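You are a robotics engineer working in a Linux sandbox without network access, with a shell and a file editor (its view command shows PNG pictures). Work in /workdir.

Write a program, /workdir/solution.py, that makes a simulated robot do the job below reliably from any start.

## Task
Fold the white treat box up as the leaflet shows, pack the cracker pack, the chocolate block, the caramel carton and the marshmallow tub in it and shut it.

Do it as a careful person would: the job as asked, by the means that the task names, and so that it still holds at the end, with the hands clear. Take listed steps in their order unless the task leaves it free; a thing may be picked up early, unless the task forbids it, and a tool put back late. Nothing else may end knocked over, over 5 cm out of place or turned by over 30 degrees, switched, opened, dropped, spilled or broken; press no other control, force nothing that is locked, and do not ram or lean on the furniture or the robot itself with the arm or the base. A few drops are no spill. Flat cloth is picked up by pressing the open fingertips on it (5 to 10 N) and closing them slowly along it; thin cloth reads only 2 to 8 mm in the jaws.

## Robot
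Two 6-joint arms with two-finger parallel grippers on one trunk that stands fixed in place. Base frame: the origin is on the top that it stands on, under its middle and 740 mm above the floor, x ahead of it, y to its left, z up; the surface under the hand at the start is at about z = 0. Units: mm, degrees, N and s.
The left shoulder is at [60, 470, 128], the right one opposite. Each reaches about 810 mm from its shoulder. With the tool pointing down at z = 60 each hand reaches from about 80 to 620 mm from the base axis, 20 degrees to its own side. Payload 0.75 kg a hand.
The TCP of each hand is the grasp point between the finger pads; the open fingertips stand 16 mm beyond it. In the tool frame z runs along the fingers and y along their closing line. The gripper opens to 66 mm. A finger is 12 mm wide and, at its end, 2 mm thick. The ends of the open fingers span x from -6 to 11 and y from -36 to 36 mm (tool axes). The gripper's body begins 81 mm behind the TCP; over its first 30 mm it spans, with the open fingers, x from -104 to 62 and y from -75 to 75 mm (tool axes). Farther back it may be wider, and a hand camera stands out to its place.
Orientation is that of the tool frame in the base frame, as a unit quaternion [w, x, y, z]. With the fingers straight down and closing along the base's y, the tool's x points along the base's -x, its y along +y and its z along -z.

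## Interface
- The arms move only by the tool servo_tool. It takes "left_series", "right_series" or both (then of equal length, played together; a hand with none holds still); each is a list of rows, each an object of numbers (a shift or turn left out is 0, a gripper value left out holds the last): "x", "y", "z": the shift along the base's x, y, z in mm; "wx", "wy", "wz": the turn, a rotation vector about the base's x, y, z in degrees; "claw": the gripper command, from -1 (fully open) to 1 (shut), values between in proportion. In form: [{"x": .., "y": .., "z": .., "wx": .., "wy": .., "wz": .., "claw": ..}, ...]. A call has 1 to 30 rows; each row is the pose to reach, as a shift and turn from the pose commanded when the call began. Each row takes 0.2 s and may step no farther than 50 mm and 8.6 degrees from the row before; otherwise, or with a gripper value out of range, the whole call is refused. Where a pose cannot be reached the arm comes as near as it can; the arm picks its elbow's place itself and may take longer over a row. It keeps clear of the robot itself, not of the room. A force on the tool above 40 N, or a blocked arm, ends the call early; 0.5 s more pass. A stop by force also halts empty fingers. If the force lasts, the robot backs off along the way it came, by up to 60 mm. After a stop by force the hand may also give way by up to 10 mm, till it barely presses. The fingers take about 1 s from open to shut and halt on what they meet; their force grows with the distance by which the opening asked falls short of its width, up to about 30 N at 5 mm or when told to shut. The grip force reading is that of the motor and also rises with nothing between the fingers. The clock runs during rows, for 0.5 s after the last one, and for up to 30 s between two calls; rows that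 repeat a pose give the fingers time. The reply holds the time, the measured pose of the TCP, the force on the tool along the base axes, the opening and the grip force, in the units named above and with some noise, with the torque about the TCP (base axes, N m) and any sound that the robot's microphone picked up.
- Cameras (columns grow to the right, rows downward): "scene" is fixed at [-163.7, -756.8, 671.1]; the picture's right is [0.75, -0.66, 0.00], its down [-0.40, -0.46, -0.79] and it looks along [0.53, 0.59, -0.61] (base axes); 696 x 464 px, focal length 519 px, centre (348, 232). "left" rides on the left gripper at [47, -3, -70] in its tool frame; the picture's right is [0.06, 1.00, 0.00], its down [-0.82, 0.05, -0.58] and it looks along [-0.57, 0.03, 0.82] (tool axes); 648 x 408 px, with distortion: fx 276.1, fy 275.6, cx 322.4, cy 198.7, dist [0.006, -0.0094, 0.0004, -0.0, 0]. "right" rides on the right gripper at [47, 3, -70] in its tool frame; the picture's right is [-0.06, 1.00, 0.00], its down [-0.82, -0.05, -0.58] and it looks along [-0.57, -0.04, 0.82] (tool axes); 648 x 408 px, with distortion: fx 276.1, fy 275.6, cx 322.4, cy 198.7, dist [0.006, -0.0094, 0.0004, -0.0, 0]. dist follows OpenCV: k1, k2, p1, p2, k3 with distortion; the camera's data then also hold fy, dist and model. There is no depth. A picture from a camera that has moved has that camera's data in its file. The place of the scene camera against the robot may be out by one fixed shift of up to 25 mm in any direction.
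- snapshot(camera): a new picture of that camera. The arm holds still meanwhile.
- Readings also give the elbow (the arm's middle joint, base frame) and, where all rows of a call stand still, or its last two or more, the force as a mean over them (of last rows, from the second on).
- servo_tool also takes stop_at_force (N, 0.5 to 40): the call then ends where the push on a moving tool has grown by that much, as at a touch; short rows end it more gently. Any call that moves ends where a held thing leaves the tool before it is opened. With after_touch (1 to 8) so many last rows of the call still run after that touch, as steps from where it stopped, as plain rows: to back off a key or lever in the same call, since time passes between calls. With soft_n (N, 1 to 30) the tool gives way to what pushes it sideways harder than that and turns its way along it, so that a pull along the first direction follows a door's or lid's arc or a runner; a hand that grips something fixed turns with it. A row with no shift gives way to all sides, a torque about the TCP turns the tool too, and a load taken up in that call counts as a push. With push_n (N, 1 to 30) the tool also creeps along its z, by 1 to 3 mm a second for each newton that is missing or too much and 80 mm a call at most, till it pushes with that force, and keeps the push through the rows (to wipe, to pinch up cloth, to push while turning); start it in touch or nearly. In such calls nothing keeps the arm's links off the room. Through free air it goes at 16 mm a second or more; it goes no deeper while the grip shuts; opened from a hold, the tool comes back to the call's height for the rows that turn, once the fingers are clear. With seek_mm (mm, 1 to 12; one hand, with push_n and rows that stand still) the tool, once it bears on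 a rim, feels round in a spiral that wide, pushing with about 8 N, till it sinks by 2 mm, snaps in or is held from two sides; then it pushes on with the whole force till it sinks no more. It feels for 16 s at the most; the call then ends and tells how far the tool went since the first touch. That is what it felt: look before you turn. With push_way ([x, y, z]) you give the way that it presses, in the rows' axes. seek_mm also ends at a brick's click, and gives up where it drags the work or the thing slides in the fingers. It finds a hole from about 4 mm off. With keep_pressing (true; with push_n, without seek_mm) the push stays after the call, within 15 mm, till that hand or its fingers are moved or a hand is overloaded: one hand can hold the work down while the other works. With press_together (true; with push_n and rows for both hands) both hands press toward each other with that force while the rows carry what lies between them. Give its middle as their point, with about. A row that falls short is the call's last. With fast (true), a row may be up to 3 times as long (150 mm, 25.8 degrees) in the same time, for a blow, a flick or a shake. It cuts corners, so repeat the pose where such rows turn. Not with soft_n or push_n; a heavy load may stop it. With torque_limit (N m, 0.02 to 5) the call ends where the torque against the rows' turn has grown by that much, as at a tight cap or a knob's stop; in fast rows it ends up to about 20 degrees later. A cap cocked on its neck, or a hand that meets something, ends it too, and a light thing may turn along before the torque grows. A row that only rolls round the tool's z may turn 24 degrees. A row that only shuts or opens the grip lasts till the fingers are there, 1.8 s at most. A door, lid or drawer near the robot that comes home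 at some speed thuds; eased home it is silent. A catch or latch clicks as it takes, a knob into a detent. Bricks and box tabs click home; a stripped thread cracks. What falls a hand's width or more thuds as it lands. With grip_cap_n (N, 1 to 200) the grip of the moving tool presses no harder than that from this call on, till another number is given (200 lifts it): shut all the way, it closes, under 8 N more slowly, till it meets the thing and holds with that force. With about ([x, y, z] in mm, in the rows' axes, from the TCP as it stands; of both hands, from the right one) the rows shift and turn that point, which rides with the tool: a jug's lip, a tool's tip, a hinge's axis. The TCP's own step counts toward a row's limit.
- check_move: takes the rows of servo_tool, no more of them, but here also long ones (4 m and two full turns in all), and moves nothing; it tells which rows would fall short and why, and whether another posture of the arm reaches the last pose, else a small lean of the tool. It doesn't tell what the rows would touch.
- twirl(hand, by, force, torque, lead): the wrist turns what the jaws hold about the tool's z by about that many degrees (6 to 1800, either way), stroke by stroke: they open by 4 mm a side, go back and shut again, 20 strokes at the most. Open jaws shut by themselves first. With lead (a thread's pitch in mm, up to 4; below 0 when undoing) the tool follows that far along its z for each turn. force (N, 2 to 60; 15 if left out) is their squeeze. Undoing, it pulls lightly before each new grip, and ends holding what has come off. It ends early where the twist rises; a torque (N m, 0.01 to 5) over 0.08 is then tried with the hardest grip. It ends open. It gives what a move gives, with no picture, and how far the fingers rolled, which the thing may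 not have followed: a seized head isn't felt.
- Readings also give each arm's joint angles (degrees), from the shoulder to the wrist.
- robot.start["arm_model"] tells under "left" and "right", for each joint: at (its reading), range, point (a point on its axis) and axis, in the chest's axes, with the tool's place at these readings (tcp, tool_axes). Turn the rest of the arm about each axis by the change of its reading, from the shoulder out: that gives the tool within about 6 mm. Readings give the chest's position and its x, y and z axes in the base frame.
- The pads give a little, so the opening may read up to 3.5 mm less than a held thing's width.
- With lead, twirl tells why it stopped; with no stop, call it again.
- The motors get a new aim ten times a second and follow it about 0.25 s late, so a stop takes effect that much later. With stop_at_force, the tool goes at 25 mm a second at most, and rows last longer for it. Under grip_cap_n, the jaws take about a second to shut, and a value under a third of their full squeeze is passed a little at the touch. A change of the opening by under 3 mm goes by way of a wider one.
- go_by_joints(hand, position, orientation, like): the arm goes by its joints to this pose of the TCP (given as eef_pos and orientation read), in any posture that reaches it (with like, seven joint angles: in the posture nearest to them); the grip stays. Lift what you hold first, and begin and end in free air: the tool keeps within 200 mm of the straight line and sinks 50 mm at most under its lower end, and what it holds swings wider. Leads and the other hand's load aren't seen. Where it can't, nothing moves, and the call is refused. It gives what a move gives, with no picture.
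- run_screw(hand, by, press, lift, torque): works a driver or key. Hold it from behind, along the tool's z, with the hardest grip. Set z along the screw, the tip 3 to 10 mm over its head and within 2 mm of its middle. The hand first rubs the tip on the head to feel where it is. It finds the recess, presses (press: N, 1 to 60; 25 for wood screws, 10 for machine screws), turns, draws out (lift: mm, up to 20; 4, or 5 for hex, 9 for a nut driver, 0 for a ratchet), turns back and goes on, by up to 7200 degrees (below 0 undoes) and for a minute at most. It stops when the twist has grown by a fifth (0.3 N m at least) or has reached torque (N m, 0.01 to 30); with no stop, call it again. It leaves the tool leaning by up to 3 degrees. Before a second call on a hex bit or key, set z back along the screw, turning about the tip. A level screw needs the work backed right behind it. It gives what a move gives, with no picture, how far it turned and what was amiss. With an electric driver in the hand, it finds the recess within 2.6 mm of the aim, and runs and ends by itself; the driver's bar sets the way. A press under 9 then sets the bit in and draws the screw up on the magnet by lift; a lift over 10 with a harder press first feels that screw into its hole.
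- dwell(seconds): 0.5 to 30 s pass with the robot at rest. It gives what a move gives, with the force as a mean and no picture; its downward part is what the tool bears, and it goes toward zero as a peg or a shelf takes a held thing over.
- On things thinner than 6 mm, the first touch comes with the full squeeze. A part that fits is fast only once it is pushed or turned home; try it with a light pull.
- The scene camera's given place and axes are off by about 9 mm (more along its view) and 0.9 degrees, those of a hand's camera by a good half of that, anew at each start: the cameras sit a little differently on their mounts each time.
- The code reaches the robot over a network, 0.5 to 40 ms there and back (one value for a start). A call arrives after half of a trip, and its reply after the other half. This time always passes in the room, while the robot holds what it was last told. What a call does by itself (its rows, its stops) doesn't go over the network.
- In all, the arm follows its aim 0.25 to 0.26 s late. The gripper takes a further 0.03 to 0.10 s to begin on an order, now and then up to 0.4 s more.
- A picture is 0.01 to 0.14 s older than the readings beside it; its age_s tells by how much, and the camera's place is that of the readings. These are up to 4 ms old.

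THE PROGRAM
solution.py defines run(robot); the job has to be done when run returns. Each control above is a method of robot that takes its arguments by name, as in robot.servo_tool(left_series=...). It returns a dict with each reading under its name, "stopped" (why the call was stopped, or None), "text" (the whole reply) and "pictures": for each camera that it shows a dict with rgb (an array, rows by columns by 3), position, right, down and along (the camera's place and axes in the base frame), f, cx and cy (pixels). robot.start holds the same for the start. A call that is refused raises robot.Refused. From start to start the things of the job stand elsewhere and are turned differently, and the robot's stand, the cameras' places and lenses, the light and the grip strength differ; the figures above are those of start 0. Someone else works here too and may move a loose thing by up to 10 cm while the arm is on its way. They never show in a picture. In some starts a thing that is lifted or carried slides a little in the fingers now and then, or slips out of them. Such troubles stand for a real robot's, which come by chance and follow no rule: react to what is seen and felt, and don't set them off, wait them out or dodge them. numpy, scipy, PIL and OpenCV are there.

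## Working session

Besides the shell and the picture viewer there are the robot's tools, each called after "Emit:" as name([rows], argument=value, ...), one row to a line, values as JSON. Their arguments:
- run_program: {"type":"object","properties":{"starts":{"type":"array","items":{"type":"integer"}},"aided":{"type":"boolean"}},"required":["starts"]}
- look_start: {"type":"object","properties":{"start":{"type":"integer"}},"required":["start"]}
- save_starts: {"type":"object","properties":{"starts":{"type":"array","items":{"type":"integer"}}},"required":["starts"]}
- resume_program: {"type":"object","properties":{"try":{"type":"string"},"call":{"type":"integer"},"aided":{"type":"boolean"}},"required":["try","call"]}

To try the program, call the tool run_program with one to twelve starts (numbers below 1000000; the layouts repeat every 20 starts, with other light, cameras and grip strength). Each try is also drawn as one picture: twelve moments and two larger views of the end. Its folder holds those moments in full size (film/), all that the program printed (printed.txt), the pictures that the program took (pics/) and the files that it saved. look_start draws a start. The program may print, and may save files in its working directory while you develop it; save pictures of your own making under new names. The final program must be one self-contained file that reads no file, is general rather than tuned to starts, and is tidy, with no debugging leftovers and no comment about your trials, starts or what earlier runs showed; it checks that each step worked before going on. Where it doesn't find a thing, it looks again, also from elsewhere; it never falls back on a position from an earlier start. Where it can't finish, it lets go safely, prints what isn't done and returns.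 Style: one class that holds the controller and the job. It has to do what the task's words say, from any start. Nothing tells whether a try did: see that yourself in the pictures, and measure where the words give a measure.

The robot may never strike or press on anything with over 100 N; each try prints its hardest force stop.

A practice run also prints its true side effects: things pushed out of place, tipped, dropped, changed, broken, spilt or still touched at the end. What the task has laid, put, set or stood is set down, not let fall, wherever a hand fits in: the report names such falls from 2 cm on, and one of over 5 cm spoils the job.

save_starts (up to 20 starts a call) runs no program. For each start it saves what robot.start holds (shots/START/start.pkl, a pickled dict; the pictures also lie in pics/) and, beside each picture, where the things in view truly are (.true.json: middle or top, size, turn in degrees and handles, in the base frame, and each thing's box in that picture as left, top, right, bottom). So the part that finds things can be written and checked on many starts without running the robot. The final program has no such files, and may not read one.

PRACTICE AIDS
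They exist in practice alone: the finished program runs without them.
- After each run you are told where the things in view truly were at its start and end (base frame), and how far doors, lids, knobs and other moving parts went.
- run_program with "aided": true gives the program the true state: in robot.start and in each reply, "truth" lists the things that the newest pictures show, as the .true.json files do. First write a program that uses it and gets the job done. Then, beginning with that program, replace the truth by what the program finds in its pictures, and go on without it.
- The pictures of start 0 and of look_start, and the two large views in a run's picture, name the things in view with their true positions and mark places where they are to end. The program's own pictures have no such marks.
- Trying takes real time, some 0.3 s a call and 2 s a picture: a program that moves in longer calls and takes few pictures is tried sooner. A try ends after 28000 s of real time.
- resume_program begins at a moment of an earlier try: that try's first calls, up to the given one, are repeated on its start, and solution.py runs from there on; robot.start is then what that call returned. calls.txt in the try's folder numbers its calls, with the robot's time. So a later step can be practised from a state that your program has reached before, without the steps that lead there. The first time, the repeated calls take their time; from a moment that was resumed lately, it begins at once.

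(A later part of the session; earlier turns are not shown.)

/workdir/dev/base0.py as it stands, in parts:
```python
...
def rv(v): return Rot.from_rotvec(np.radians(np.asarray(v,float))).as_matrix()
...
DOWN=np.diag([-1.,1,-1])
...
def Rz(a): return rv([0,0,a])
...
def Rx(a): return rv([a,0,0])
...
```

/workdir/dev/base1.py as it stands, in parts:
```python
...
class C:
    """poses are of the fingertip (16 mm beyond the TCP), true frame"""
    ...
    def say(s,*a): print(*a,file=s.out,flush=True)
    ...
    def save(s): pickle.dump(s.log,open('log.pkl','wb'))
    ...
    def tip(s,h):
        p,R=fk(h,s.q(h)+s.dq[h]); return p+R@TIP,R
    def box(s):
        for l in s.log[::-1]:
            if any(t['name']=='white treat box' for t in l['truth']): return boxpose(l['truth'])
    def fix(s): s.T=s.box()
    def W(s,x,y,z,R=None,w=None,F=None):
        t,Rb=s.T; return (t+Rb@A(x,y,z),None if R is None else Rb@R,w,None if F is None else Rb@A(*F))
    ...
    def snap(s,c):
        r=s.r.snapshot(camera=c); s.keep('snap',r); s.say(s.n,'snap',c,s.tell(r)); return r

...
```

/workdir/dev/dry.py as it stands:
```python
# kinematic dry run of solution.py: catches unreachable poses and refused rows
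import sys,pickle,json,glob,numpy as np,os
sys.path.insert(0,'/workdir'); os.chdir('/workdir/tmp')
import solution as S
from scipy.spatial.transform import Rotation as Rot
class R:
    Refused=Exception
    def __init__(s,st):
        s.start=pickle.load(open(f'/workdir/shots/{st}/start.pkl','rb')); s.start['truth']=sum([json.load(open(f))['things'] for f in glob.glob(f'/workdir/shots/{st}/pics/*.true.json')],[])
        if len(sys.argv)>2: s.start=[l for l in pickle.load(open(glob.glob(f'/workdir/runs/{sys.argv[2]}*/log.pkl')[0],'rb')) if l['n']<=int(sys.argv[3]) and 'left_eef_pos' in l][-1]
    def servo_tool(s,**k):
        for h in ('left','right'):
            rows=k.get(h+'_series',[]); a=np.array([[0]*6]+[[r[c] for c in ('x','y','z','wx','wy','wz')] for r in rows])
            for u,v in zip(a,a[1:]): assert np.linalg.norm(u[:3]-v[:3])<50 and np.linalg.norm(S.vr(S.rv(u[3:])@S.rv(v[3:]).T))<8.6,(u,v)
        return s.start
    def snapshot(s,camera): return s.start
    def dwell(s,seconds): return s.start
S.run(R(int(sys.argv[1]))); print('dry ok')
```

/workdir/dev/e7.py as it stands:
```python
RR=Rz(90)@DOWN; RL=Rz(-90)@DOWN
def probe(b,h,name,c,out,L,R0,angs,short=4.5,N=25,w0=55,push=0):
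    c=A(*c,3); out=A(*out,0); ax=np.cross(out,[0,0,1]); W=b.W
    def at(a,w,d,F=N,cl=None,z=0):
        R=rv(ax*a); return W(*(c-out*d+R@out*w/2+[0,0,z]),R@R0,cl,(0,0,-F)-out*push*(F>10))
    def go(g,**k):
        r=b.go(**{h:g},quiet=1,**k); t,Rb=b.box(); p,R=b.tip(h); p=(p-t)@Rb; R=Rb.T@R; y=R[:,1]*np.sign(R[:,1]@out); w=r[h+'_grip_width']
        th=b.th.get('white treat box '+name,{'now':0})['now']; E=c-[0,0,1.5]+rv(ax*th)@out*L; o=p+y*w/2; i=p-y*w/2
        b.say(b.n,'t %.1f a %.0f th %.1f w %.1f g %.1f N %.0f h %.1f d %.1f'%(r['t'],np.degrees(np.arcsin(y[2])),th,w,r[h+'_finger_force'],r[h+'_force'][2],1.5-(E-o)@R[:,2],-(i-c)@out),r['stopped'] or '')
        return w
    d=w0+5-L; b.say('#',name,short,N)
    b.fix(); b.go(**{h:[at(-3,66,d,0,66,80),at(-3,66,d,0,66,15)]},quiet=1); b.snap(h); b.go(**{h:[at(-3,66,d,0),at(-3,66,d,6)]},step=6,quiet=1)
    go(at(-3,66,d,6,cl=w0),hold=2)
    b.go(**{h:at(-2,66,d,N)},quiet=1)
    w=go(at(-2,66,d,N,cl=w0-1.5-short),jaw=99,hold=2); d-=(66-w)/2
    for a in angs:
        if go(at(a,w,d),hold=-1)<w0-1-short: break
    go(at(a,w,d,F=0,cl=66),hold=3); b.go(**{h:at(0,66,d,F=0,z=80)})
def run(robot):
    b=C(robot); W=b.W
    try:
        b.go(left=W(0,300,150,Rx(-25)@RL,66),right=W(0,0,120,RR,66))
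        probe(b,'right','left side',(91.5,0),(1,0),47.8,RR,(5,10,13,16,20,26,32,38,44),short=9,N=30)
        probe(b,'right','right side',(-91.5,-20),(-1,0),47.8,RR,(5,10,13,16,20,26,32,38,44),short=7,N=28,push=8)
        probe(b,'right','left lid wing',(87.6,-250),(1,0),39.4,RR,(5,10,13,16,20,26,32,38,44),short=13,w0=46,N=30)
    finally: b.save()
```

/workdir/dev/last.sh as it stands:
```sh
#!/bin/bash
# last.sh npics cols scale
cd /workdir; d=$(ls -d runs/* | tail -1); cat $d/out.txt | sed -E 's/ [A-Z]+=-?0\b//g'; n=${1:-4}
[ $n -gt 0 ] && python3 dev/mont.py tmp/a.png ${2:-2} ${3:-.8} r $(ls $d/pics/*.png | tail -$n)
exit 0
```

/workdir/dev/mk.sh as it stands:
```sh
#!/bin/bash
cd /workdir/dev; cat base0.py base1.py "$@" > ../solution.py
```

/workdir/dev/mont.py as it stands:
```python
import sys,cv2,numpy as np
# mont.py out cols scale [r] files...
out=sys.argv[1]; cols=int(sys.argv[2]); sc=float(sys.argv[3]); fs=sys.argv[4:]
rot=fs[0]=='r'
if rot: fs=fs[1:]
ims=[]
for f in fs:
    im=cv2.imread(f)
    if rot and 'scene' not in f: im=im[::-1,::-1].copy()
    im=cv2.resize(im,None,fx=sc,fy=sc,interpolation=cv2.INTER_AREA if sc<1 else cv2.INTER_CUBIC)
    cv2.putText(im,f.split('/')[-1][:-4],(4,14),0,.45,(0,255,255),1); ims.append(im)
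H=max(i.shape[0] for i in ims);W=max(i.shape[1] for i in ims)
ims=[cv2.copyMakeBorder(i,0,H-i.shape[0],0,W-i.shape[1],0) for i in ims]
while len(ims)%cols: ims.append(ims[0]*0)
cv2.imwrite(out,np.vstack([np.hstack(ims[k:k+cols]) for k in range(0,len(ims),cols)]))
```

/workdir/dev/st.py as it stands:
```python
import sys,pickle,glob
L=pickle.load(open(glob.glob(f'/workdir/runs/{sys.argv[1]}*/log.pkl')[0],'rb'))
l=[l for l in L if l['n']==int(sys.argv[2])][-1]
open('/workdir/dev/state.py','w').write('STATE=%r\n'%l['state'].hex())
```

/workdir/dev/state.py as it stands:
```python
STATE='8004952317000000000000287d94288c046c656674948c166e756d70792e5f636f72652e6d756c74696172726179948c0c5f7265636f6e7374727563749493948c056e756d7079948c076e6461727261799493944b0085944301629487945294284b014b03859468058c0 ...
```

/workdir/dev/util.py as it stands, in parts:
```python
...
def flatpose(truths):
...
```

```bash
cd /workdir; dev/last.sh 0 | grep -v -e snap -e '|'
```

```text
# left side 9 30
5 t 8.7 a -3 th 0.0 w 54.9 g 0.1 N 3 h 3.0 d 6.5 
7 t 16.4 a -2 th 0.1 w 53.3 g 20.9 N 30 h 2.8 d 6.1 
8 t 17.3 a 5 th 8.1 w 53.1 g 20.5 N 27 h 3.2 d 6.0 
9 t 18.0 a 9 th 13.5 w 52.8 g 19.8 N 29 h 2.8 d 6.2 
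10 t 18.8 a 13 th 17.1 w 52.6 g 19.4 N 28 h 2.9 d 6.1 
11 t 19.5 a 16 th 20.7 w 52.3 g 18.4 N 28 h 3.0 d 6.2 
12 t 20.2 a 19 th 5.0 w 43.2 g 0.0 N 28 h -12.6 d 3.3 
13 t 22.6 a 20 th 5.0 w 65.9 g 0.1 N 1 h -14.9 d 5.2 
# right side 7 28
18 t 29.6 a -3 th 0.0 w 54.9 g 0.1 N 2 h 3.6 d 6.4 
20 t 37.3 a -2 th 0.5 w 54.1 g 18.5 N 26 h 3.6 d 6.3 
21 t 38.1 a 4 th 8.2 w 53.8 g 18.2 N 29 h 3.9 d 6.1 
22 t 38.8 a 9 th 14.1 w 53.6 g 17.2 N 28 h 3.9 d 6.0 
23 t 39.5 a 12 th 17.5 w 53.3 g 16.5 N 28 h 3.8 d 6.1 
24 t 40.3 a 15 th 21.0 w 53.0 g 16.6 N 29 h 3.7 d 6.2 
25 t 41.5 a 19 th 25.5 w 52.7 g 14.1 N 29 h 3.5 d 5.9 
26 t 42.3 a 25 th 32.5 w 52.1 g 13.3 N 30 h 3.8 d 6.2 
27 t 43.0 a 32 th 38.9 w 50.7 g 8.8 N 29 h 3.5 d 5.3 
28 t 44.0 a 38 th 44.4 w 48.0 g 7.8 N 29 h 3.5 d 3.0 
29 t 45.2 a 44 th 49.8 w 47.4 g 3.7 N 29 h 3.5 d 2.4 
30 t 47.5 a 44 th 20.8 w 64.5 g 0.0 N 5 h -21.3 d 3.0 
# left lid wing 13 30
35 t 56.4 a -3 th 0.1 w 46.2 g 0.6 N 6 h 2.5 d 6.1 
37 t 64.1 a -2 th 0.2 w 43.2 g 25.3 N 30 h 2.4 d 5.6 
38 t 65.0 a 4 th 0.6 w 31.9 g 0.6 N 28 h -2.2 d -0.3 
39 t 67.3 a 6 th 0.6 w 65.9 g 0.0 N -1 h -3.6 d -0.2 
```

```bash
cd /workdir/dev; python3 - <<'E'
s=open('e7.py').read()
s=s.replace("    d=w0+5-L;","    a0=-np.degrees(3.2/w0); d=(66+w0)/2-L-.5;").replace("at(-3,","at(a0,").replace("at(-2,","at(a0,")
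s=s[:s.index("        probe(b,'right','left side'")]+"""        S=(5,12,20,30,40)
        probe(b,'right','left side',(91.5,0),(1,0),47.8,RR,S,short=9,N=28,push=8)
        probe(b,'right','left lid wing',(87.6,-250),(1,0),39.4,RR,S,short=10,w0=48,N=28,push=8)
        probe(b,'right','right lid wing',(-87.6,-240),(-1,0),39.4,RR,S,short=10,w0=48,N=28,push=8)
        probe(b,'right','lid flap',(30,-327),(0,-1),41.2,DOWN,S,short=10,w0=49,N=28,push=8)
        b.go(right=W(50,-250,150,DOWN,66))
        probe(b,'left','inner wall',(0,144.4),(0,1),52.9,DOWN,S,short=9,w0=59,N=28,push=8)
    finally: b.save()
"""
open('e7.py','w').write(s)
E
./mk.sh e7.py; python3 dry.py 10
```

```text
dry ok
```

Emit:
run_program(starts=[10], aided=true)

```text
start 10: the program ran to its end; ended at 102 s after 62 calls; force stops 7, the hardest at 50 N; side effects: none; picture: runs/016_start10/film.png
truly, at the start (base frame, mm): white treat box middle [231.0, -58.0, 2.0], turned 179.0 degrees; cracker pack middle [262.0, 212.0, 15.0], turned -36.0 degrees; white treat box inside top [231.0, -59.0, 3.0], turned 179.0 degrees; chocolate block middle [365.0, 211.0, 10.0], turned -32.0 degrees; caramel carton middle [356.0, 350.0, 15.0], turned -102.0 degrees; marshmallow tub middle [55.0, 145.0, 18.0], turned 95.0 degrees; white treat box lid flap middle [228.0, -405.0, 2.0], turned to 0.0 degrees (shut 90.0, open 0.0); white treat box left lid wing middle [335.0, -298.0, 2.0], turned to 0.0 degrees (shut 90.0, open 0.0); coconut collar middle [350.0, 440.0, 15.0], turned -90.0 degrees; top shoot middle [460.0, 477.0, 29.0], turned -90.0 degrees; large trunk ring middle [375.0, 545.0, 8.0], turned -90.0 degrees; white treat box lid middle [229.0, -294.0, 2.0], turned to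 0.0 degrees (shut 90.0, open 0.0); small coconut middle [460.0, 529.0, 21.0], turned -90.0 degrees; medium trunk ring middle [290.0, 545.0, 8.0], turned -90.0 degrees; palm crown middle [230.0, 440.0, 13.0], turned -90.0 degrees; small coconut middle [460.0, 581.0, 21.0], turned -90.0 degrees
truly, at the end (base frame, mm): white treat box middle [226.0, -60.0, 2.0], turned 180.0 degrees; cracker pack middle [262.0, 212.0, 15.0], turned -36.0 degrees; white treat box inside top [226.0, -62.0, 3.0], turned 180.0 degrees; chocolate block middle [365.0, 211.0, 10.0], turned -32.0 degrees; caramel carton middle [356.0, 350.0, 15.0], turned -102.0 degrees; marshmallow tub middle [55.0, 145.0, 18.0], turned 95.0 degrees; white treat box inner wall middle [227.0, 114.0, 8.0], turned to 13.5 degrees (shut 90.0, open 0.0); white treat box wall top middle [227.0, 88.0, 2.0], turned to 1.4 degrees (shut 90.0, open 0.0); white treat box front wall middle [227.0, 61.0, 2.0], turned to -0.0 degrees (shut 90.0, open 0.0); white treat box left front ear middle [341.0, 62.0, 9.0], turned to 0.0 degrees (shut 90.0, open 0.0); white treat box right front ear middle [111.0, 63.0, 2.0], turned to 0.1 degrees (shut 90.0, open 0.0); white treat box left lid wing middle [331.0, -300.0, 4.0], turned to 8.8 degrees (shut 90.0, open 0.0); white treat box lid middle [226.0, -296.0, 2.0], turned to 0.0 degrees (shut 90.0, open 0.0); white treat box lid flap middle [225.0, -407.0, 2.0], turned to 0.6 degrees (shut 90.0, open 0.0); white treat box left back ear middle [340.0, -181.0, 9.0], turned to 0.1 degrees (shut 90.0, open 0.0); white treat box back wall middle [226.0, -181.0, 2.0], turned to 0.0 degrees (shut 90.0, open 0.0)
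truly, parts that move: white treat box lid flap turns from 90 (shut) to 0 (open) degrees: 0 at the start, 0 to 0.6 on the way, 0.6 at the end; white treat box left lid wing turns from 90 (shut) to 0 (open) degrees: 0 at the start, 0 to 25 on the way, 8.8 at the end; white treat box lid turns from 90 (shut) to 0 (open) degrees: 0 at the start, 0 to 0.2 on the way, 0 at the end; white treat box left side turns from 90 (shut) to 0 (open) degrees: 0 at the start, 0 to 43.8 on the way, 17.7 at the end; white treat box right side turns from 90 (shut) to 0 (open) degrees: 0 at the start, 0 to 0.1 on the way, 0.1 at the end; white treat box back wall turns from 90 (shut) to 0 (open) degrees: -0 at the start, -0.2 to 0.2 on the way, 0 at the end; white treat box front wall turns from 90 (shut) to 0 (open) degrees: -0 at the start, -0.2 to 0.1 on the way, -0 at the end; white treat box wall top turns from 90 (shut) to 0 (open) degrees: -0 at the start, -0 to 14.9 on the way, 1.4 at the end
```

```bash
cd /workdir; dev/last.sh 0 | grep -v -e snap 
```

```text
1 L [ 2.2 300.9 151.5] off [0.5 1.2 1.5] F[ 1 -1 2] w66.0 g0 R [ 0.8 -1.1 122. ] off [ 1. -0.9 2. ] F[0 1 1] w66.0 g0 | box [231, -58, 2] 179 t0 
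# left side 9 28
5 t 8.7 a -3 th 0.0 w 55.0 g 0.1 N 5 h 2.9 d 6.6 
7 t 16.4 a -3 th 0.0 w 49.8 g 13.1 N 27 h 3.2 d 2.7 
8 t 17.3 a 4 th 7.9 w 49.5 g 13.4 N 25 h 3.5 d 2.2 
9 t 18.4 a 12 th 15.4 w 49.2 g 12.6 N 27 h 3.0 d 2.6 
10 t 19.4 a 19 th 23.8 w 48.8 g 11.8 N 26 h 3.1 d 2.6 
11 t 20.3 a 30 th 34.4 w 48.2 g 9.9 N 25 h 2.9 d 2.8 
12 t 21.8 a 40 th 43.8 w 46.0 g 7.3 N 30 h 3.1 d 0.2 
13 t 24.1 a 41 th 17.7 w 64.4 g 0.1 N 4 h -19.8 d 0.7 
14 R [124.7 0.2 87.9] off [ 0.3 -0.9 4.9] F[ -9 -13 -3] w65.7 g0 | box [227, -59, 2] 179 t0 LS=18 
# left lid wing 10 28
18 t 31.9 a -4 th 0.0 w 48.3 g 0.1 N 4 h 2.5 d 8.4 
20 t 39.6 a -3 th 0.1 w 42.0 g 15.1 N 30 h 3.0 d 3.9 
21 t 40.5 a 5 th 9.1 w 41.7 g 14.2 N 24 h 3.0 d 3.5 
22 t 41.4 a 12 th 16.5 w 41.4 g 13.2 N 23 h 2.8 d 3.6 
23 t 42.4 a 20 th 25.0 w 40.9 g 12.0 N 22 h 2.6 d 3.5 
24 t 43.4 a 29 th 8.8 w 33.2 g 0.2 N 27 h -15.3 d 3.1 
25 t 45.7 a 31 th 8.8 w 64.5 g 0.0 N 11 h -17.0 d 3.0 
26 R [ 123.3 -249.2 84.3] off [-0.3 -0.5 1.3] F[-9 -4 -2] w65.6 g0 | box [221, -59, 2] 179 t0 LW=9 
# right lid wing 10 28
30 t 53.5 a -4 th 0.0 w 48.2 g 1.1 N 8 h 3.4 d 6.2 
32 R [-108.7 -240.8 1. ] off [-3.5 -0.7 0.2] F[0 0 1] w39.3 g6 | box [221, -58, 2] 179 t0 LW=9 RW=1 stopped in row 1 (right hand): the force on the tool passed its limit at 40 N (the readings are from after the stop); the commanded pose is now the measured one
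32 t 55.8 a -4 th 0.8 w 39.3 g 6.4 N 1 h 3.7 d -1.4 stopped in row 1 (right hand): the force on the tool passed its limit at 40 N (the readings are from after the stop); the commanded pose is now the measured one
33 t 56.8 a 5 th 9.4 w 39.9 g 9.8 N 35 h 3.9 d -0.3 
34 t 57.6 a 12 th 16.7 w 39.7 g 9.4 N 33 h 4.1 d -0.3 
35 R [-112.8 -241. 9.6] off [-5.7 1.2 -0.1] F[-1 3 12] w52.1 g0 | box [224, -56, 2] 179 t0 LW=9 RW=5 stopped in row 2 (right hand): the force on the tool passed its limit at 40 N (the readings are from after the stop); the commanded pose is now the measured one
35 t 58.6 a 16 th 4.8 w 52.1 g 0.0 N 12 h -6.9 d -0.1 stopped in row 2 (right hand): the force on the tool passed its limit at 40 N (the readings are from after the stop); the commanded pose is now the measured one
36 t 59.8 a 29 th 4.8 w 32.4 g 0.0 N 28 h -14.1 d -4.0 
37 R [-106.9 -241.6 13.4] off [-2.6 0.8 0.5] F[0 0 3] w35.4 g0 | box [224, -56, 2] 179 t0 LW=9 RW=5 stopped in row 2 (right hand): the force on the tool passed its limit at 50 N (the readings are from after the stop); the commanded pose is now the measured one
37 t 60.5 a 30 th 4.8 w 35.4 g 0.0 N 3 h -15.9 d -4.0 stopped in row 2 (right hand): the force on the tool passed its limit at 50 N (the readings are from after the stop); the commanded pose is now the measured one
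38 R [-126.6 -242.5 79.5] off [ 0.1 -1.6 -3.5] F[ 0 -3 -2] w66.0 g0 | box [226, -56, 2] 180 t0 LW=9 RW=5 
# lid flap 10 28
42 t 69.5 a -3 th 0.3 w 51.1 g 5.4 N 25 h 2.9 d 3.2 
43 R [ 31.3 -348.7 1.6] off [ 0.5 -6.7 0.7] F[-4 0 5] w53.8 g0 | box [227, -58, 2] 180 t0 LW=9 RW=5 stopped in row 5 (right hand): the force on the tool passed its limit at 40 N (the readings are from after the stop); the commanded pose is now the measured one
44 R [ 31.6 -347.6 1.3] off [ 0.7 -7.3 0.4] F[-1 -2 7] w42.9 g0 | box [227, -59, 2] 180 t0 LW=9 RW=5 stopped in row 3 (right hand): the force on the tool passed its limit at 42 N (the readings are from after the stop); the commanded pose is now the measured one
44 t 72.1 a -3 th 0.2 w 42.9 g 0.1 N 7 h 3.0 d 0.8 stopped in row 3 (right hand): the force on the tool passed its limit at 42 N (the readings are from after the stop); the commanded pose is now the measured one
45 R [ 32. -347.7 3.7] off [ 2. -6.3 -1.1] F[4 2 6] w42.8 g0 | box [226, -58, 2] 180 t0 LW=9 RW=5 stopped in row 2 (right hand): the force on the tool passed its limit at 40 N (the readings are from after the stop); the commanded pose is now the measured one
45 t 73.2 a 3 th 0.3 w 42.8 g 0.1 N 6 h -1.5 d 0.6 stopped in row 2 (right hand): the force on the tool passed its limit at 40 N (the readings are from after the stop); the commanded pose is now the measured one
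46 t 74.1 a 11 th 0.4 w 35.1 g 0.1 N 27 h -7.5 d 0.9 
47 R [ 31.6 -346.5 7.3] off [ 1.6 -5.4 -0.2] F[-3 -2 3] w41.3 g0 | box [226, -58, 2] 180 t0 LW=9 RW=5 FL=1 stopped in row 2 (right hand): the force on the tool passed its limit at 47 N (the readings are from after the stop); the commanded pose is now the measured one
47 t 75.0 a 12 th 0.6 w 41.3 g 0.1 N 3 h -8.2 d 0.7 stopped in row 2 (right hand): the force on the tool passed its limit at 47 N (the readings are from after the stop); the commanded pose is now the measured one
48 R [ 27.5 -355.6 79.3] off [-2.5 -0.9 -3.7] F[ 0 0 -5] w66.0 g0 | box [226, -57, 2] -180 t0 LW=9 RW=5 FL=1 
49 R [ 48.8 -250.8 148.1] off [-1.2 -1.8 -1.9] F[-5 -3 -5] w66.0 g0 | box [226, -57, 2] -180 t0 LW=9 RW=5 FL=1 
# inner wall 9 28
53 t 85.0 a -3 th 0.0 w 59.7 g 1.5 N 9 h 2.4 d 4.0 
55 t 92.7 a -3 th -0.1 w 54.0 g 13.8 N 31 h 2.6 d 2.6 
56 t 93.6 a 5 th 4.3 w 53.6 g 12.8 N 31 h -0.8 d 2.6 
57 t 94.6 a 12 th 8.9 w 53.3 g 12.4 N 29 h -3.6 d 2.6 
58 t 95.5 a 20 th 13.3 w 52.8 g 10.8 N 28 h -7.1 d 2.6 
59 t 96.4 a 30 th 23.0 w 52.0 g 9.1 N 28 h -7.8 d 2.7 
60 t 97.9 a 40 th 37.9 w 50.0 g 7.3 N 28 h -3.6 d 1.9 
61 t 100.3 a 41 th 13.5 w 64.5 g 0.1 N 6 h -25.4 d 1.5 
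62 L [ -1.5 177.8 81.4] off [-0.4 0.2 -1.6] F[ 4 -10 0] w66.0 g0 | box [226, -60, 2] 180 t0 WT=1 IW=14 LW=9 FL=1 
```

```bash
cd /workdir/dev; python3 st.py 016 62; cat > lib2.py <<'E'
RR=Rz(90)@DOWN; RL=Rz(-90)@DOWN
sind=lambda a:np.sin(np.radians(a)); cosd=lambda a:np.cos(np.radians(a))
class Cr:
    def __init__(s,b,h,name,c,out,L,R0):
        s.b,s.h,s.name,s.c,s.out,s.L,s.R0=b,h,name,A(*c,3),A(*out,0),L,R0; s.ax=np.cross(s.out,[0,0,1])
    def at(s,a,w,d,F=0,cl=None,z=0,push=0):
        R=rv(s.ax*a); return s.b.W(*(s.c-s.out*d+R@s.out*w/2+[0,0,z]),R@s.R0,cl,(0,0,-F)-s.out*push)
    def th(s): return s.b.th.get('white treat box '+s.name,{'now':0})['now']
    def go(s,g,tell=1,**k):
        b,h=s.b,s.h
        r=b.go(**{h:g},quiet=1,**k); t,Rb=b.box(); p,R=b.tip(h); p=(p-t)@Rb; R=Rb.T@R; y=R[:,1]*np.sign(R[:,1]@s.out); w=r[h+'_grip_width']; i=p-y*w/2
        if tell: b.say(b.n,'t %.0f a %.0f th %.1f w %.1f g %.1f d %.1f z %.1f'%(r['t'],np.degrees(np.arcsin(y[2])),s.th(),w,r[h+'_finger_force'],-(i-s.c)@s.out,i[2]),np.round(r[h+'_force']),t[:2].round())
        return w
    def chord(s,th,d): return A(s.L*cosd(th)+1.5*sind(th)+d,s.L*sind(th)-1.5*cosd(th)-1.5)
    def stroke(s,amax=45,N=18,th0=None,dmax=40):
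        b=s.b; b.fix(); th0=s.th() if th0 is None else th0; d=min(dmax,61-s.chord(th0,0)[0]); b.say('# stroke',s.name,th0,round(d))
        s.go([s.at(0,66,d,0,66,60),s.at(0,66,d,0,66,12)],0); s.go([s.at(0,66,d),s.at(0,66,d,6)],0,step=6)
        w,h=s.chord(th0,d); s.go(s.at(0,w,d,6,w-2),0); s.go([s.at(0,w,d,N),s.at(0,w,d,N,0)],jaw=99)
        P=[]
        for th in np.arange(th0+6,150,6):
            v=s.chord(th,d); n=np.hypot(*v)
            if h>.75*n: h=.75*n
            w=np.sqrt(n*n-h*h); a=np.degrees(np.arctan2(v[1],v[0])-np.arcsin(h/n))
            if a>amax: break
            P.append((a,w,d))
        for k in range(0,len(P),4): s.go([s.at(*p,N) for p in P[k:k+4]],hold=-1)
        a,w,d=P[-1]; s.go([s.at(a/2,66,d,N/2,66),s.at(0,66,d,0,66),s.at(0,66,d,0,66,60)])
E
cat > e8.py <<'E'
def run(robot):
    b=C(robot,STATE); W=b.W
    try:
        b.go(left=W(0,300,150,Rx(-25)@RL,66),right=W(100,-230,100,RR,66),quiet=1); b.snap('right')
        c=Cr(b,'right','left lid wing',(87.6,-235),(1,0),39.4,RR)
        for k in range(3): c.stroke()
        b.snap('right')
    finally: b.save()
E
./mk.sh state.py lib2.py e8.py; python3 dry.py 10 016 62
```

```text
dry ok
```

Emit:
resume_program(try="016_start10", call=62, aided=true)

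```text
start 10: the program ran to its end; ended at 149 s after 28 calls; force stops 8, the hardest at 50 N; side effects: none; picture: runs/017_start10/film.png
truly, at the start (base frame, mm): white treat box middle [231.0, -58.0, 2.0], turned 179.0 degrees; cracker pack middle [262.0, 212.0, 15.0], turned -36.0 degrees; white treat box inside top [231.0, -59.0, 3.0], turned 179.0 degrees; chocolate block middle [365.0, 211.0, 10.0], turned -32.0 degrees; caramel carton middle [356.0, 350.0, 15.0], turned -102.0 degrees; marshmallow tub middle [55.0, 145.0, 18.0], turned 95.0 degrees; white treat box lid flap middle [228.0, -405.0, 2.0], turned to 0.0 degrees (shut 90.0, open 0.0); white treat box left lid wing middle [335.0, -298.0, 2.0], turned to 0.0 degrees (shut 90.0, open 0.0); coconut collar middle [350.0, 440.0, 15.0], turned -90.0 degrees; top shoot middle [460.0, 477.0, 29.0], turned -90.0 degrees; large trunk ring middle [375.0, 545.0, 8.0], turned -90.0 degrees; white treat box lid middle [229.0, -294.0, 2.0], turned to 0.0 degrees (shut 90.0, open 0.0); small coconut middle [460.0, 529.0, 21.0], turned -90.0 degrees; medium trunk ring middle [290.0, 545.0, 8.0], turned -90.0 degrees; palm crown middle [230.0, 440.0, 13.0], turned -90.0 degrees; small coconut middle [460.0, 581.0, 21.0], turned -90.0 degrees
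truly, at the end (base frame, mm): white treat box middle [172.0, -56.0, 2.0], turned 175.0 degrees; cracker pack middle [262.0, 212.0, 15.0], turned -36.0 degrees; white treat box inside top [172.0, -58.0, 3.0], turned 175.0 degrees; chocolate block middle [365.0, 211.0, 10.0], turned -32.0 degrees; caramel carton middle [356.0, 350.0, 15.0], turned -102.0 degrees; marshmallow tub middle [55.0, 145.0, 18.0], turned 95.0 degrees; white treat box left lid wing middle [246.0, -303.0, 19.0], turned to 65.2 degrees (shut 90.0, open 0.0); white treat box left back ear middle [275.0, -186.0, 9.0], turned to 0.0 degrees (shut 90.0, open 0.0); white treat box lid middle [151.0, -292.0, 2.0], turned to 0.0 degrees (shut 90.0, open 0.0); white treat box back wall middle [161.0, -177.0, 2.0], turned to -0.0 degrees (shut 90.0, open 0.0); white treat box lid flap middle [142.0, -402.0, 2.0], turned to 0.6 degrees (shut 90.0, open 0.0); white treat box inner wall middle [187.0, 117.0, 8.0], turned to 13.5 degrees (shut 90.0, open 0.0); white treat box wall top middle [185.0, 91.0, 2.0], turned to 1.0 degrees (shut 90.0, open 0.0); white treat box right lid wing middle [46.0, -286.0, 3.0], turned to 4.9 degrees (shut 90.0, open 0.0); white treat box left side middle [286.0, -66.0, 9.0], turned to 17.7 degrees (shut 90.0, open 0.0); palm crown middle [230.0, 440.0, 13.0], turned -90.0 degrees
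truly, parts that move: white treat box lid flap turns from 90 (shut) to 0 (open) degrees: 0 at the start, 0 to 0.7 on the way, 0.6 at the end; white treat box left lid wing turns from 90 (shut) to 0 (open) degrees: 0 at the start, 0 to 130 on the way, 65.2 at the end; white treat box lid turns from 90 (shut) to 0 (open) degrees: 0 at the start, 0 to 0.2 on the way, 0 at the end; white treat box left side turns from 90 (shut) to 0 (open) degrees: 0 at the start, 0 to 43.8 on the way, 17.7 at the end; white treat box right side turns from 90 (shut) to 0 (open) degrees: 0 at the start, 0 to 0.1 on the way, 0.1 at the end; white treat box back wall turns from 90 (shut) to 0 (open) degrees: -0 at the start, -0.3 to 0.2 on the way, -0 at the end; white treat box front wall turns from 90 (shut) to 0 (open) degrees: -0 at the start, -0.2 to 0.1 on the way, -0 at the end; white treat box wall top turns from 90 (shut) to 0 (open) degrees: -0 at the start, -0 to 14.9 on the way, 1 at the end
```

```bash
cd /workdir; dev/last.sh 0 | grep -v -e snap 
```

```text
# stroke left lid wing 8.8 22
68 t 116 a 0 th 12.7 w 37.0 g 25.2 d 0.1 z 2.9 [ 2. -0. 24.] [223. -58.]
69 t 117 a 16 th 31.2 w 27.3 g 24.9 d -8.0 z 8.2 [ 9.  6. 14.] [219. -59.]
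70 t 119 a 31 th 47.0 w 27.2 g 24.8 d -5.8 z 10.5 [ 6.  4. 16.] [218. -60.]
71 t 120 a 45 th 60.4 w 26.1 g 25.0 d -4.4 z 12.7 [ 2.  0. 29.] [218. -60.]
72 t 123 a 0 th 23.7 w 66.0 g 0.1 d 5.7 z 59.6 [ 4.  2. -5.] [217. -60.]
# stroke left lid wing 23.7 24
76 t 128 a 0 th 32.9 w 31.3 g 25.8 d 1.2 z 2.8 [ 2.  1. 23.] [214. -57.]
77 t 129 a 15 th 55.7 w 22.9 g 25.0 d -2.3 z 8.9 [ 5.  5. 19.] [214. -57.]
78 t 131 a 29 th 77.0 w 17.8 g 25.5 d -0.2 z 13.4 [ 2.  2. 22.] [214. -57.]
79 R [ 76.7 -234.7 16.6] off [-0. -2.9 -0.6] F[-1 0 -6] w2.0 g23 | box [214, -64, 4] 179 t1 LS=18 WT=1 IW=14 LW=130 RW=5 FL=1 stopped in row 4 (right hand): the force on the tool passed its limit at 40 N (the readings are from after the stop); the commanded pose is now the measured one
79 t 132 a 42 th 130.0 w 2.0 g 23.4 d 11.6 z 15.9 [-1.  0. -6.] [214. -64.]
80 t 135 a -0 th 65.7 w 66.0 g 0.0 d 3.4 z 61.9 [-1.  0. -6.] [203. -58.]
# stroke left lid wing 65.7 40
84 t 141 a -0 th 89.3 w 2.0 g 24.7 d 2.6 z 3.0 [ 1. -0. 10.] [200. -55.]
85 t 143 a 5 th 93.7 w 2.0 g 25.1 d 2.1 z 3.0 [8. 6. 1.] [191. -58.]
86 t 144 a 5 th 94.2 w 2.0 g 25.1 d 2.0 z 2.8 [ 8.  7. -0.] [181. -58.]
87 t 145 a 16 th 103.4 w 2.0 g 25.0 d 2.7 z 2.8 [4. 8. 4.] [178. -58.]
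88 t 146 a 22 th 107.9 w 2.0 g 24.8 d 2.3 z 2.9 [3. 7. 2.] [175. -58.]
89 t 149 a -0 th 65.2 w 65.8 g 0.0 d 2.9 z 63.7 [ 0. -0. -4.] [172. -56.]
```

```bash
cd /workdir/dev; python3 st.py 017 80; cat > e8.py <<'E'
def run(robot):
    b=C(robot,STATE); W=b.W
    try:
        H=Rx(-25)@RL
        b.go(left=[W(20,-60,150,H,66),W(20,-60,15,H,66)],right=W(120,-235,70,DOWN,0),quiet=1); b.snap('right')
        b.go(left=[W(20,-60,4,H,66),W(20,-60,4,H,66,(0,0,-25))],right=W(116,-235,25,DOWN,0),step=6)
        for th in (90,110,130,145,160,175,185,200):
            b.fix(); b.go(right=W(87.6+28*cosd(th)+4*sind(th),-235,1.5+28*sind(th)-1.5*cosd(th),DOWN,0,(-12*sind(th),0,12*cosd(th))),step=4,hold=-1)
        b.go(right=W(60,-235,60,DOWN,0,(0,0,0)),step=10)
        b.snap('right')
    finally: b.save()
E
./mk.sh state.py lib2.py e8.py; python3 dry.py 10 017 80
```

```text
dry ok
```

Emit:
resume_program(try="017_start10", call=80, aided=true)

```text
start 10: the program ran to its end; ended at 154 s after 13 calls; force stops 3, the hardest at 58 N; side effects: treat box is still touched; picture: runs/018_start10/film.png
truly, at the start (base frame, mm): white treat box middle [231.0, -58.0, 2.0], turned 179.0 degrees; cracker pack middle [262.0, 212.0, 15.0], turned -36.0 degrees; white treat box inside top [231.0, -59.0, 3.0], turned 179.0 degrees; chocolate block middle [365.0, 211.0, 10.0], turned -32.0 degrees; caramel carton middle [356.0, 350.0, 15.0], turned -102.0 degrees; marshmallow tub middle [55.0, 145.0, 18.0], turned 95.0 degrees; white treat box lid flap middle [228.0, -405.0, 2.0], turned to 0.0 degrees (shut 90.0, open 0.0); white treat box left lid wing middle [335.0, -298.0, 2.0], turned to 0.0 degrees (shut 90.0, open 0.0); coconut collar middle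 [350.0, 440.0, 15.0], turned -90.0 degrees; top shoot middle [460.0, 477.0, 29.0], turned -90.0 degrees; large trunk ring middle [375.0, 545.0, 8.0], turned -90.0 degrees; white treat box lid middle [229.0, -294.0, 2.0], turned to 0.0 degrees (shut 90.0, open 0.0); small coconut middle [460.0, 529.0, 21.0], turned -90.0 degrees; medium trunk ring middle [290.0, 545.0, 8.0], turned -90.0 degrees; palm crown middle [230.0, 440.0, 13.0], turned -90.0 degrees; small coconut middle [460.0, 581.0, 21.0], turned -90.0 degrees
truly, at the end (base frame, mm): white treat box middle [203.0, -58.0, 2.0], turned 173.0 degrees; cracker pack middle [262.0, 212.0, 15.0], turned -36.0 degrees; chocolate block middle [365.0, 211.0, 10.0], turned -32.0 degrees; caramel carton middle [356.0, 350.0, 15.0], turned -102.0 degrees; marshmallow tub middle [55.0, 145.0, 18.0], turned 95.0 degrees; white treat box left lid wing middle [259.0, -306.0, 20.0], turned to 97.0 degrees (shut 90.0, open 0.0); white treat box back wall middle [189.0, -178.0, 2.0], turned to 0.0 degrees (shut 90.0, open 0.0); white treat box lid middle [175.0, -292.0, 2.0], turned to -0.0 degrees (shut 90.0, open 0.0); white treat box left side middle [317.0, -71.0, 9.0], turned to 17.7 degrees (shut 90.0, open 0.0); white treat box left back ear middle [302.0, -191.0, 9.0], turned to 0.0 degrees (shut 90.0, open 0.0); white treat box right side middle [88.0, -44.0, 2.0], turned to 0.2 degrees (shut 90.0, open 0.0); white treat box lid flap middle [162.0, -403.0, 2.0], turned to 0.6 degrees (shut 90.0, open 0.0); white treat box right back ear middle [74.0, -164.0, 2.0], turned to 0.1 degrees (shut 90.0, open 0.0); white treat box front wall middle [217.0, 62.0, 2.0], turned to 0.0 degrees (shut 90.0, open 0.0); white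 treat box right lid wing middle [70.0, -283.0, 3.0], turned to 4.9 degrees (shut 90.0, open 0.0); white treat box left front ear middle [331.0, 50.0, 9.0], turned to 0.0 degrees (shut 90.0, open 0.0)
truly, parts that move: white treat box lid flap turns from 90 (shut) to 0 (open) degrees: 0 at the start, 0 to 0.7 on the way, 0.6 at the end; white treat box left lid wing turns from 90 (shut) to 0 (open) degrees: 0 at the start, 0 to 172 on the way, 97 at the end; white treat box lid turns from 90 (shut) to 0 (open) degrees: 0 at the start, -0.1 to 0.2 on the way, -0 at the end; white treat box inner wall turns from 90 (shut) to 0 (open) degrees: 13.5 at the start, 13.5 to 13.5 on the way, 13.5 at the end; white treat box wall top turns from 90 (shut) to 0 (open) degrees: 1.4 at the start, 1 to 1.4 on the way, 1 at the end; white treat box front wall turns from 90 (shut) to 0 (open) degrees: -0 at the start, -0 to 0.1 on the way, 0 at the end; white treat box left front ear turns from 90 (shut) to 0 (open) degrees: 0 at the start, 0 to 0 on the way, 0 at the end; white treat box right front ear turns from 90 (shut) to 0 (open) degrees: 0.1 at the start, 0.1 to 0.1 on the way, 0.1 at the end
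```

```bash
cd /workdir; dev/last.sh 0 | grep -v -e snap 
```

```text
83 L [ 19.7 -60.5 6.7] off [-0.2 -0.8 2.7] F[-1 6 23] w65.9 g0 R [ 116.3 -231.3 26.8] off [0.6 3.5 1.8] F[ 0 0 -4] w0.0 g20 | box [203, -58, 2] 176 t0 LS=18 LW=66 FL=1 
84 R [ 86.9 -233.8 31. ] off [-4.7 1.2 1.5] F[10 6 -2] w0.0 g19 | box [203, -58, 1] 176 t0 LS=18 LW=109 RW=5 FL=1 
85 R [ 77.7 -233.4 29. ] off [-4.1 1.6 0.6] F[10 6 2] w0.0 g20 | box [203, -58, 1] 176 t0 LS=18 LW=124 RW=5 FL=1 
86 R [ 70.5 -234. 24. ] off [-2.1 1.2 0. ] F[11 5 2] w0.0 g19 | box [203, -58, 1] 176 t0 LS=18 LW=140 RW=5 FL=1 
87 R [ 65.4 -234.4 18.3] off [-1.6 0.6 -0.5] F[8 4 3] w0.0 g19 | box [203, -58, 1] 176 t0 LS=18 LW=152 RW=5 FL=1 
88 R [ 61.2 -234.7 9.9] off [-1.4 0.3 -2.6] F[4 2 8] w0.0 g20 | box [203, -58, 1] 176 t0 LS=18 LW=168 RW=5 FL=1 
89 R [ 60.4 -235. 7.1] off [ 0.4 -0. 1.6] F[ 0 -2 27] w0.0 g20 | box [203, -58, 2] 176 t0 LS=18 LW=172 RW=5 FL=1 
90 R [ 61. -235.3 7.9] off [ 1.6 -0.5 7.4] F[-2 -2 2] w0.4 g1 | box [203, -58, 2] 176 t0 LS=18 LW=172 RW=5 FL=1 stopped in row 2 (right hand): the force on the tool passed its limit at 48 N (the readings are from after the stop); the commanded pose is now the measured one
91 R [ 61. -234.8 7.1] off [ 1. 0.2 13.7] F[-2 -2 3] w0.3 g1 | box [203, -58, 2] 176 t0 LS=18 LW=172 RW=5 FL=1 stopped in row 3 (right hand): the force on the tool passed its limit at 58 N (the readings are from after the stop); the commanded pose is now the measured one
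92 R [ 71.6 -233.7 57.7] off [-0.9 -2. -2.3] F[-1 -1 -4] w0.0 g0 | box [203, -58, 2] 173 t0 LS=18 LW=97 RW=5 FL=1 
```

```bash
cd /workdir/dev; cat > lay.py <<'E'
from util import *
H=np.array([(0,197.3),(85.7,197.3),(88.4,151.3),(94.4,153),(127.4,153),(137.2,133),(139.3,94),(139.3,-94),(137.3,-128.5),(127.6,-148.5),(94.4,-148.5),(94,-152),(111,-166.5),(127,-194),(127,-305.7),(87.7,-321.5),(82.5,-328.3),(71,-368.2),(0,-368.2)])
O=np.vstack([H,H[::-1]*[-1,1]]); ims=[]
for st in range(20):
    T=sum([json.load(open(f))['things'] for f in glob.glob(f'/workdir/shots/{st}/pics/*.true.json')],[]); th={t['name']:t for t in T}
    s=.24; im=np.full((185,350,3),255,'u1'); P=lambda X:np.int32(np.c_[(680-np.array(X)[:,1])*s,(680-np.array(X)[:,0])*s])
    t,R=flatpose(T); cv2.fillPoly(im,[P(O@R[:2,:2].T+t[:2])],(190,190,190))
    for n,k in th.items():
        if 'treat box' in n and 'leaflet' not in n or 'size' not in k or 'centre' not in k: continue
        a,b=np.array(k['size'][:2])/2; X=np.array([[a,b],[a,-b],[-a,-b],[-a,b]])@Rz(k.get('yaw',0))[:2,:2].T+k['centre'][:2]
        c={'cracker pack':(255,0,0),'chocolate block':(0,50,100),'caramel carton':(0,150,255),'marshmallow tub':(200,100,255)}.get(n)
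        if c: cv2.fillPoly(im,[P(X)],c)
        else: cv2.polylines(im,[P(X)],True,(0,140,0))
    for c,r in (((0,0),45),((60,470),100),((60,-470),100)): cv2.circle(im,tuple(map(int,P([c])[0])),int(r*s),(0,0,0))
    cv2.putText(im,'%d (%.0f,%.0f)'%(st,*t[:2]),(230,14),0,.42,(0,0,255)); im[-1]=0; im[:,-1]=0; ims.append(im)
cv2.imwrite('/workdir/tmp/lay.png',np.vstack([np.hstack(ims[k:k+4]) for k in range(0,20,4)]))
E
python3 lay.py
```

```text
(no output)
```

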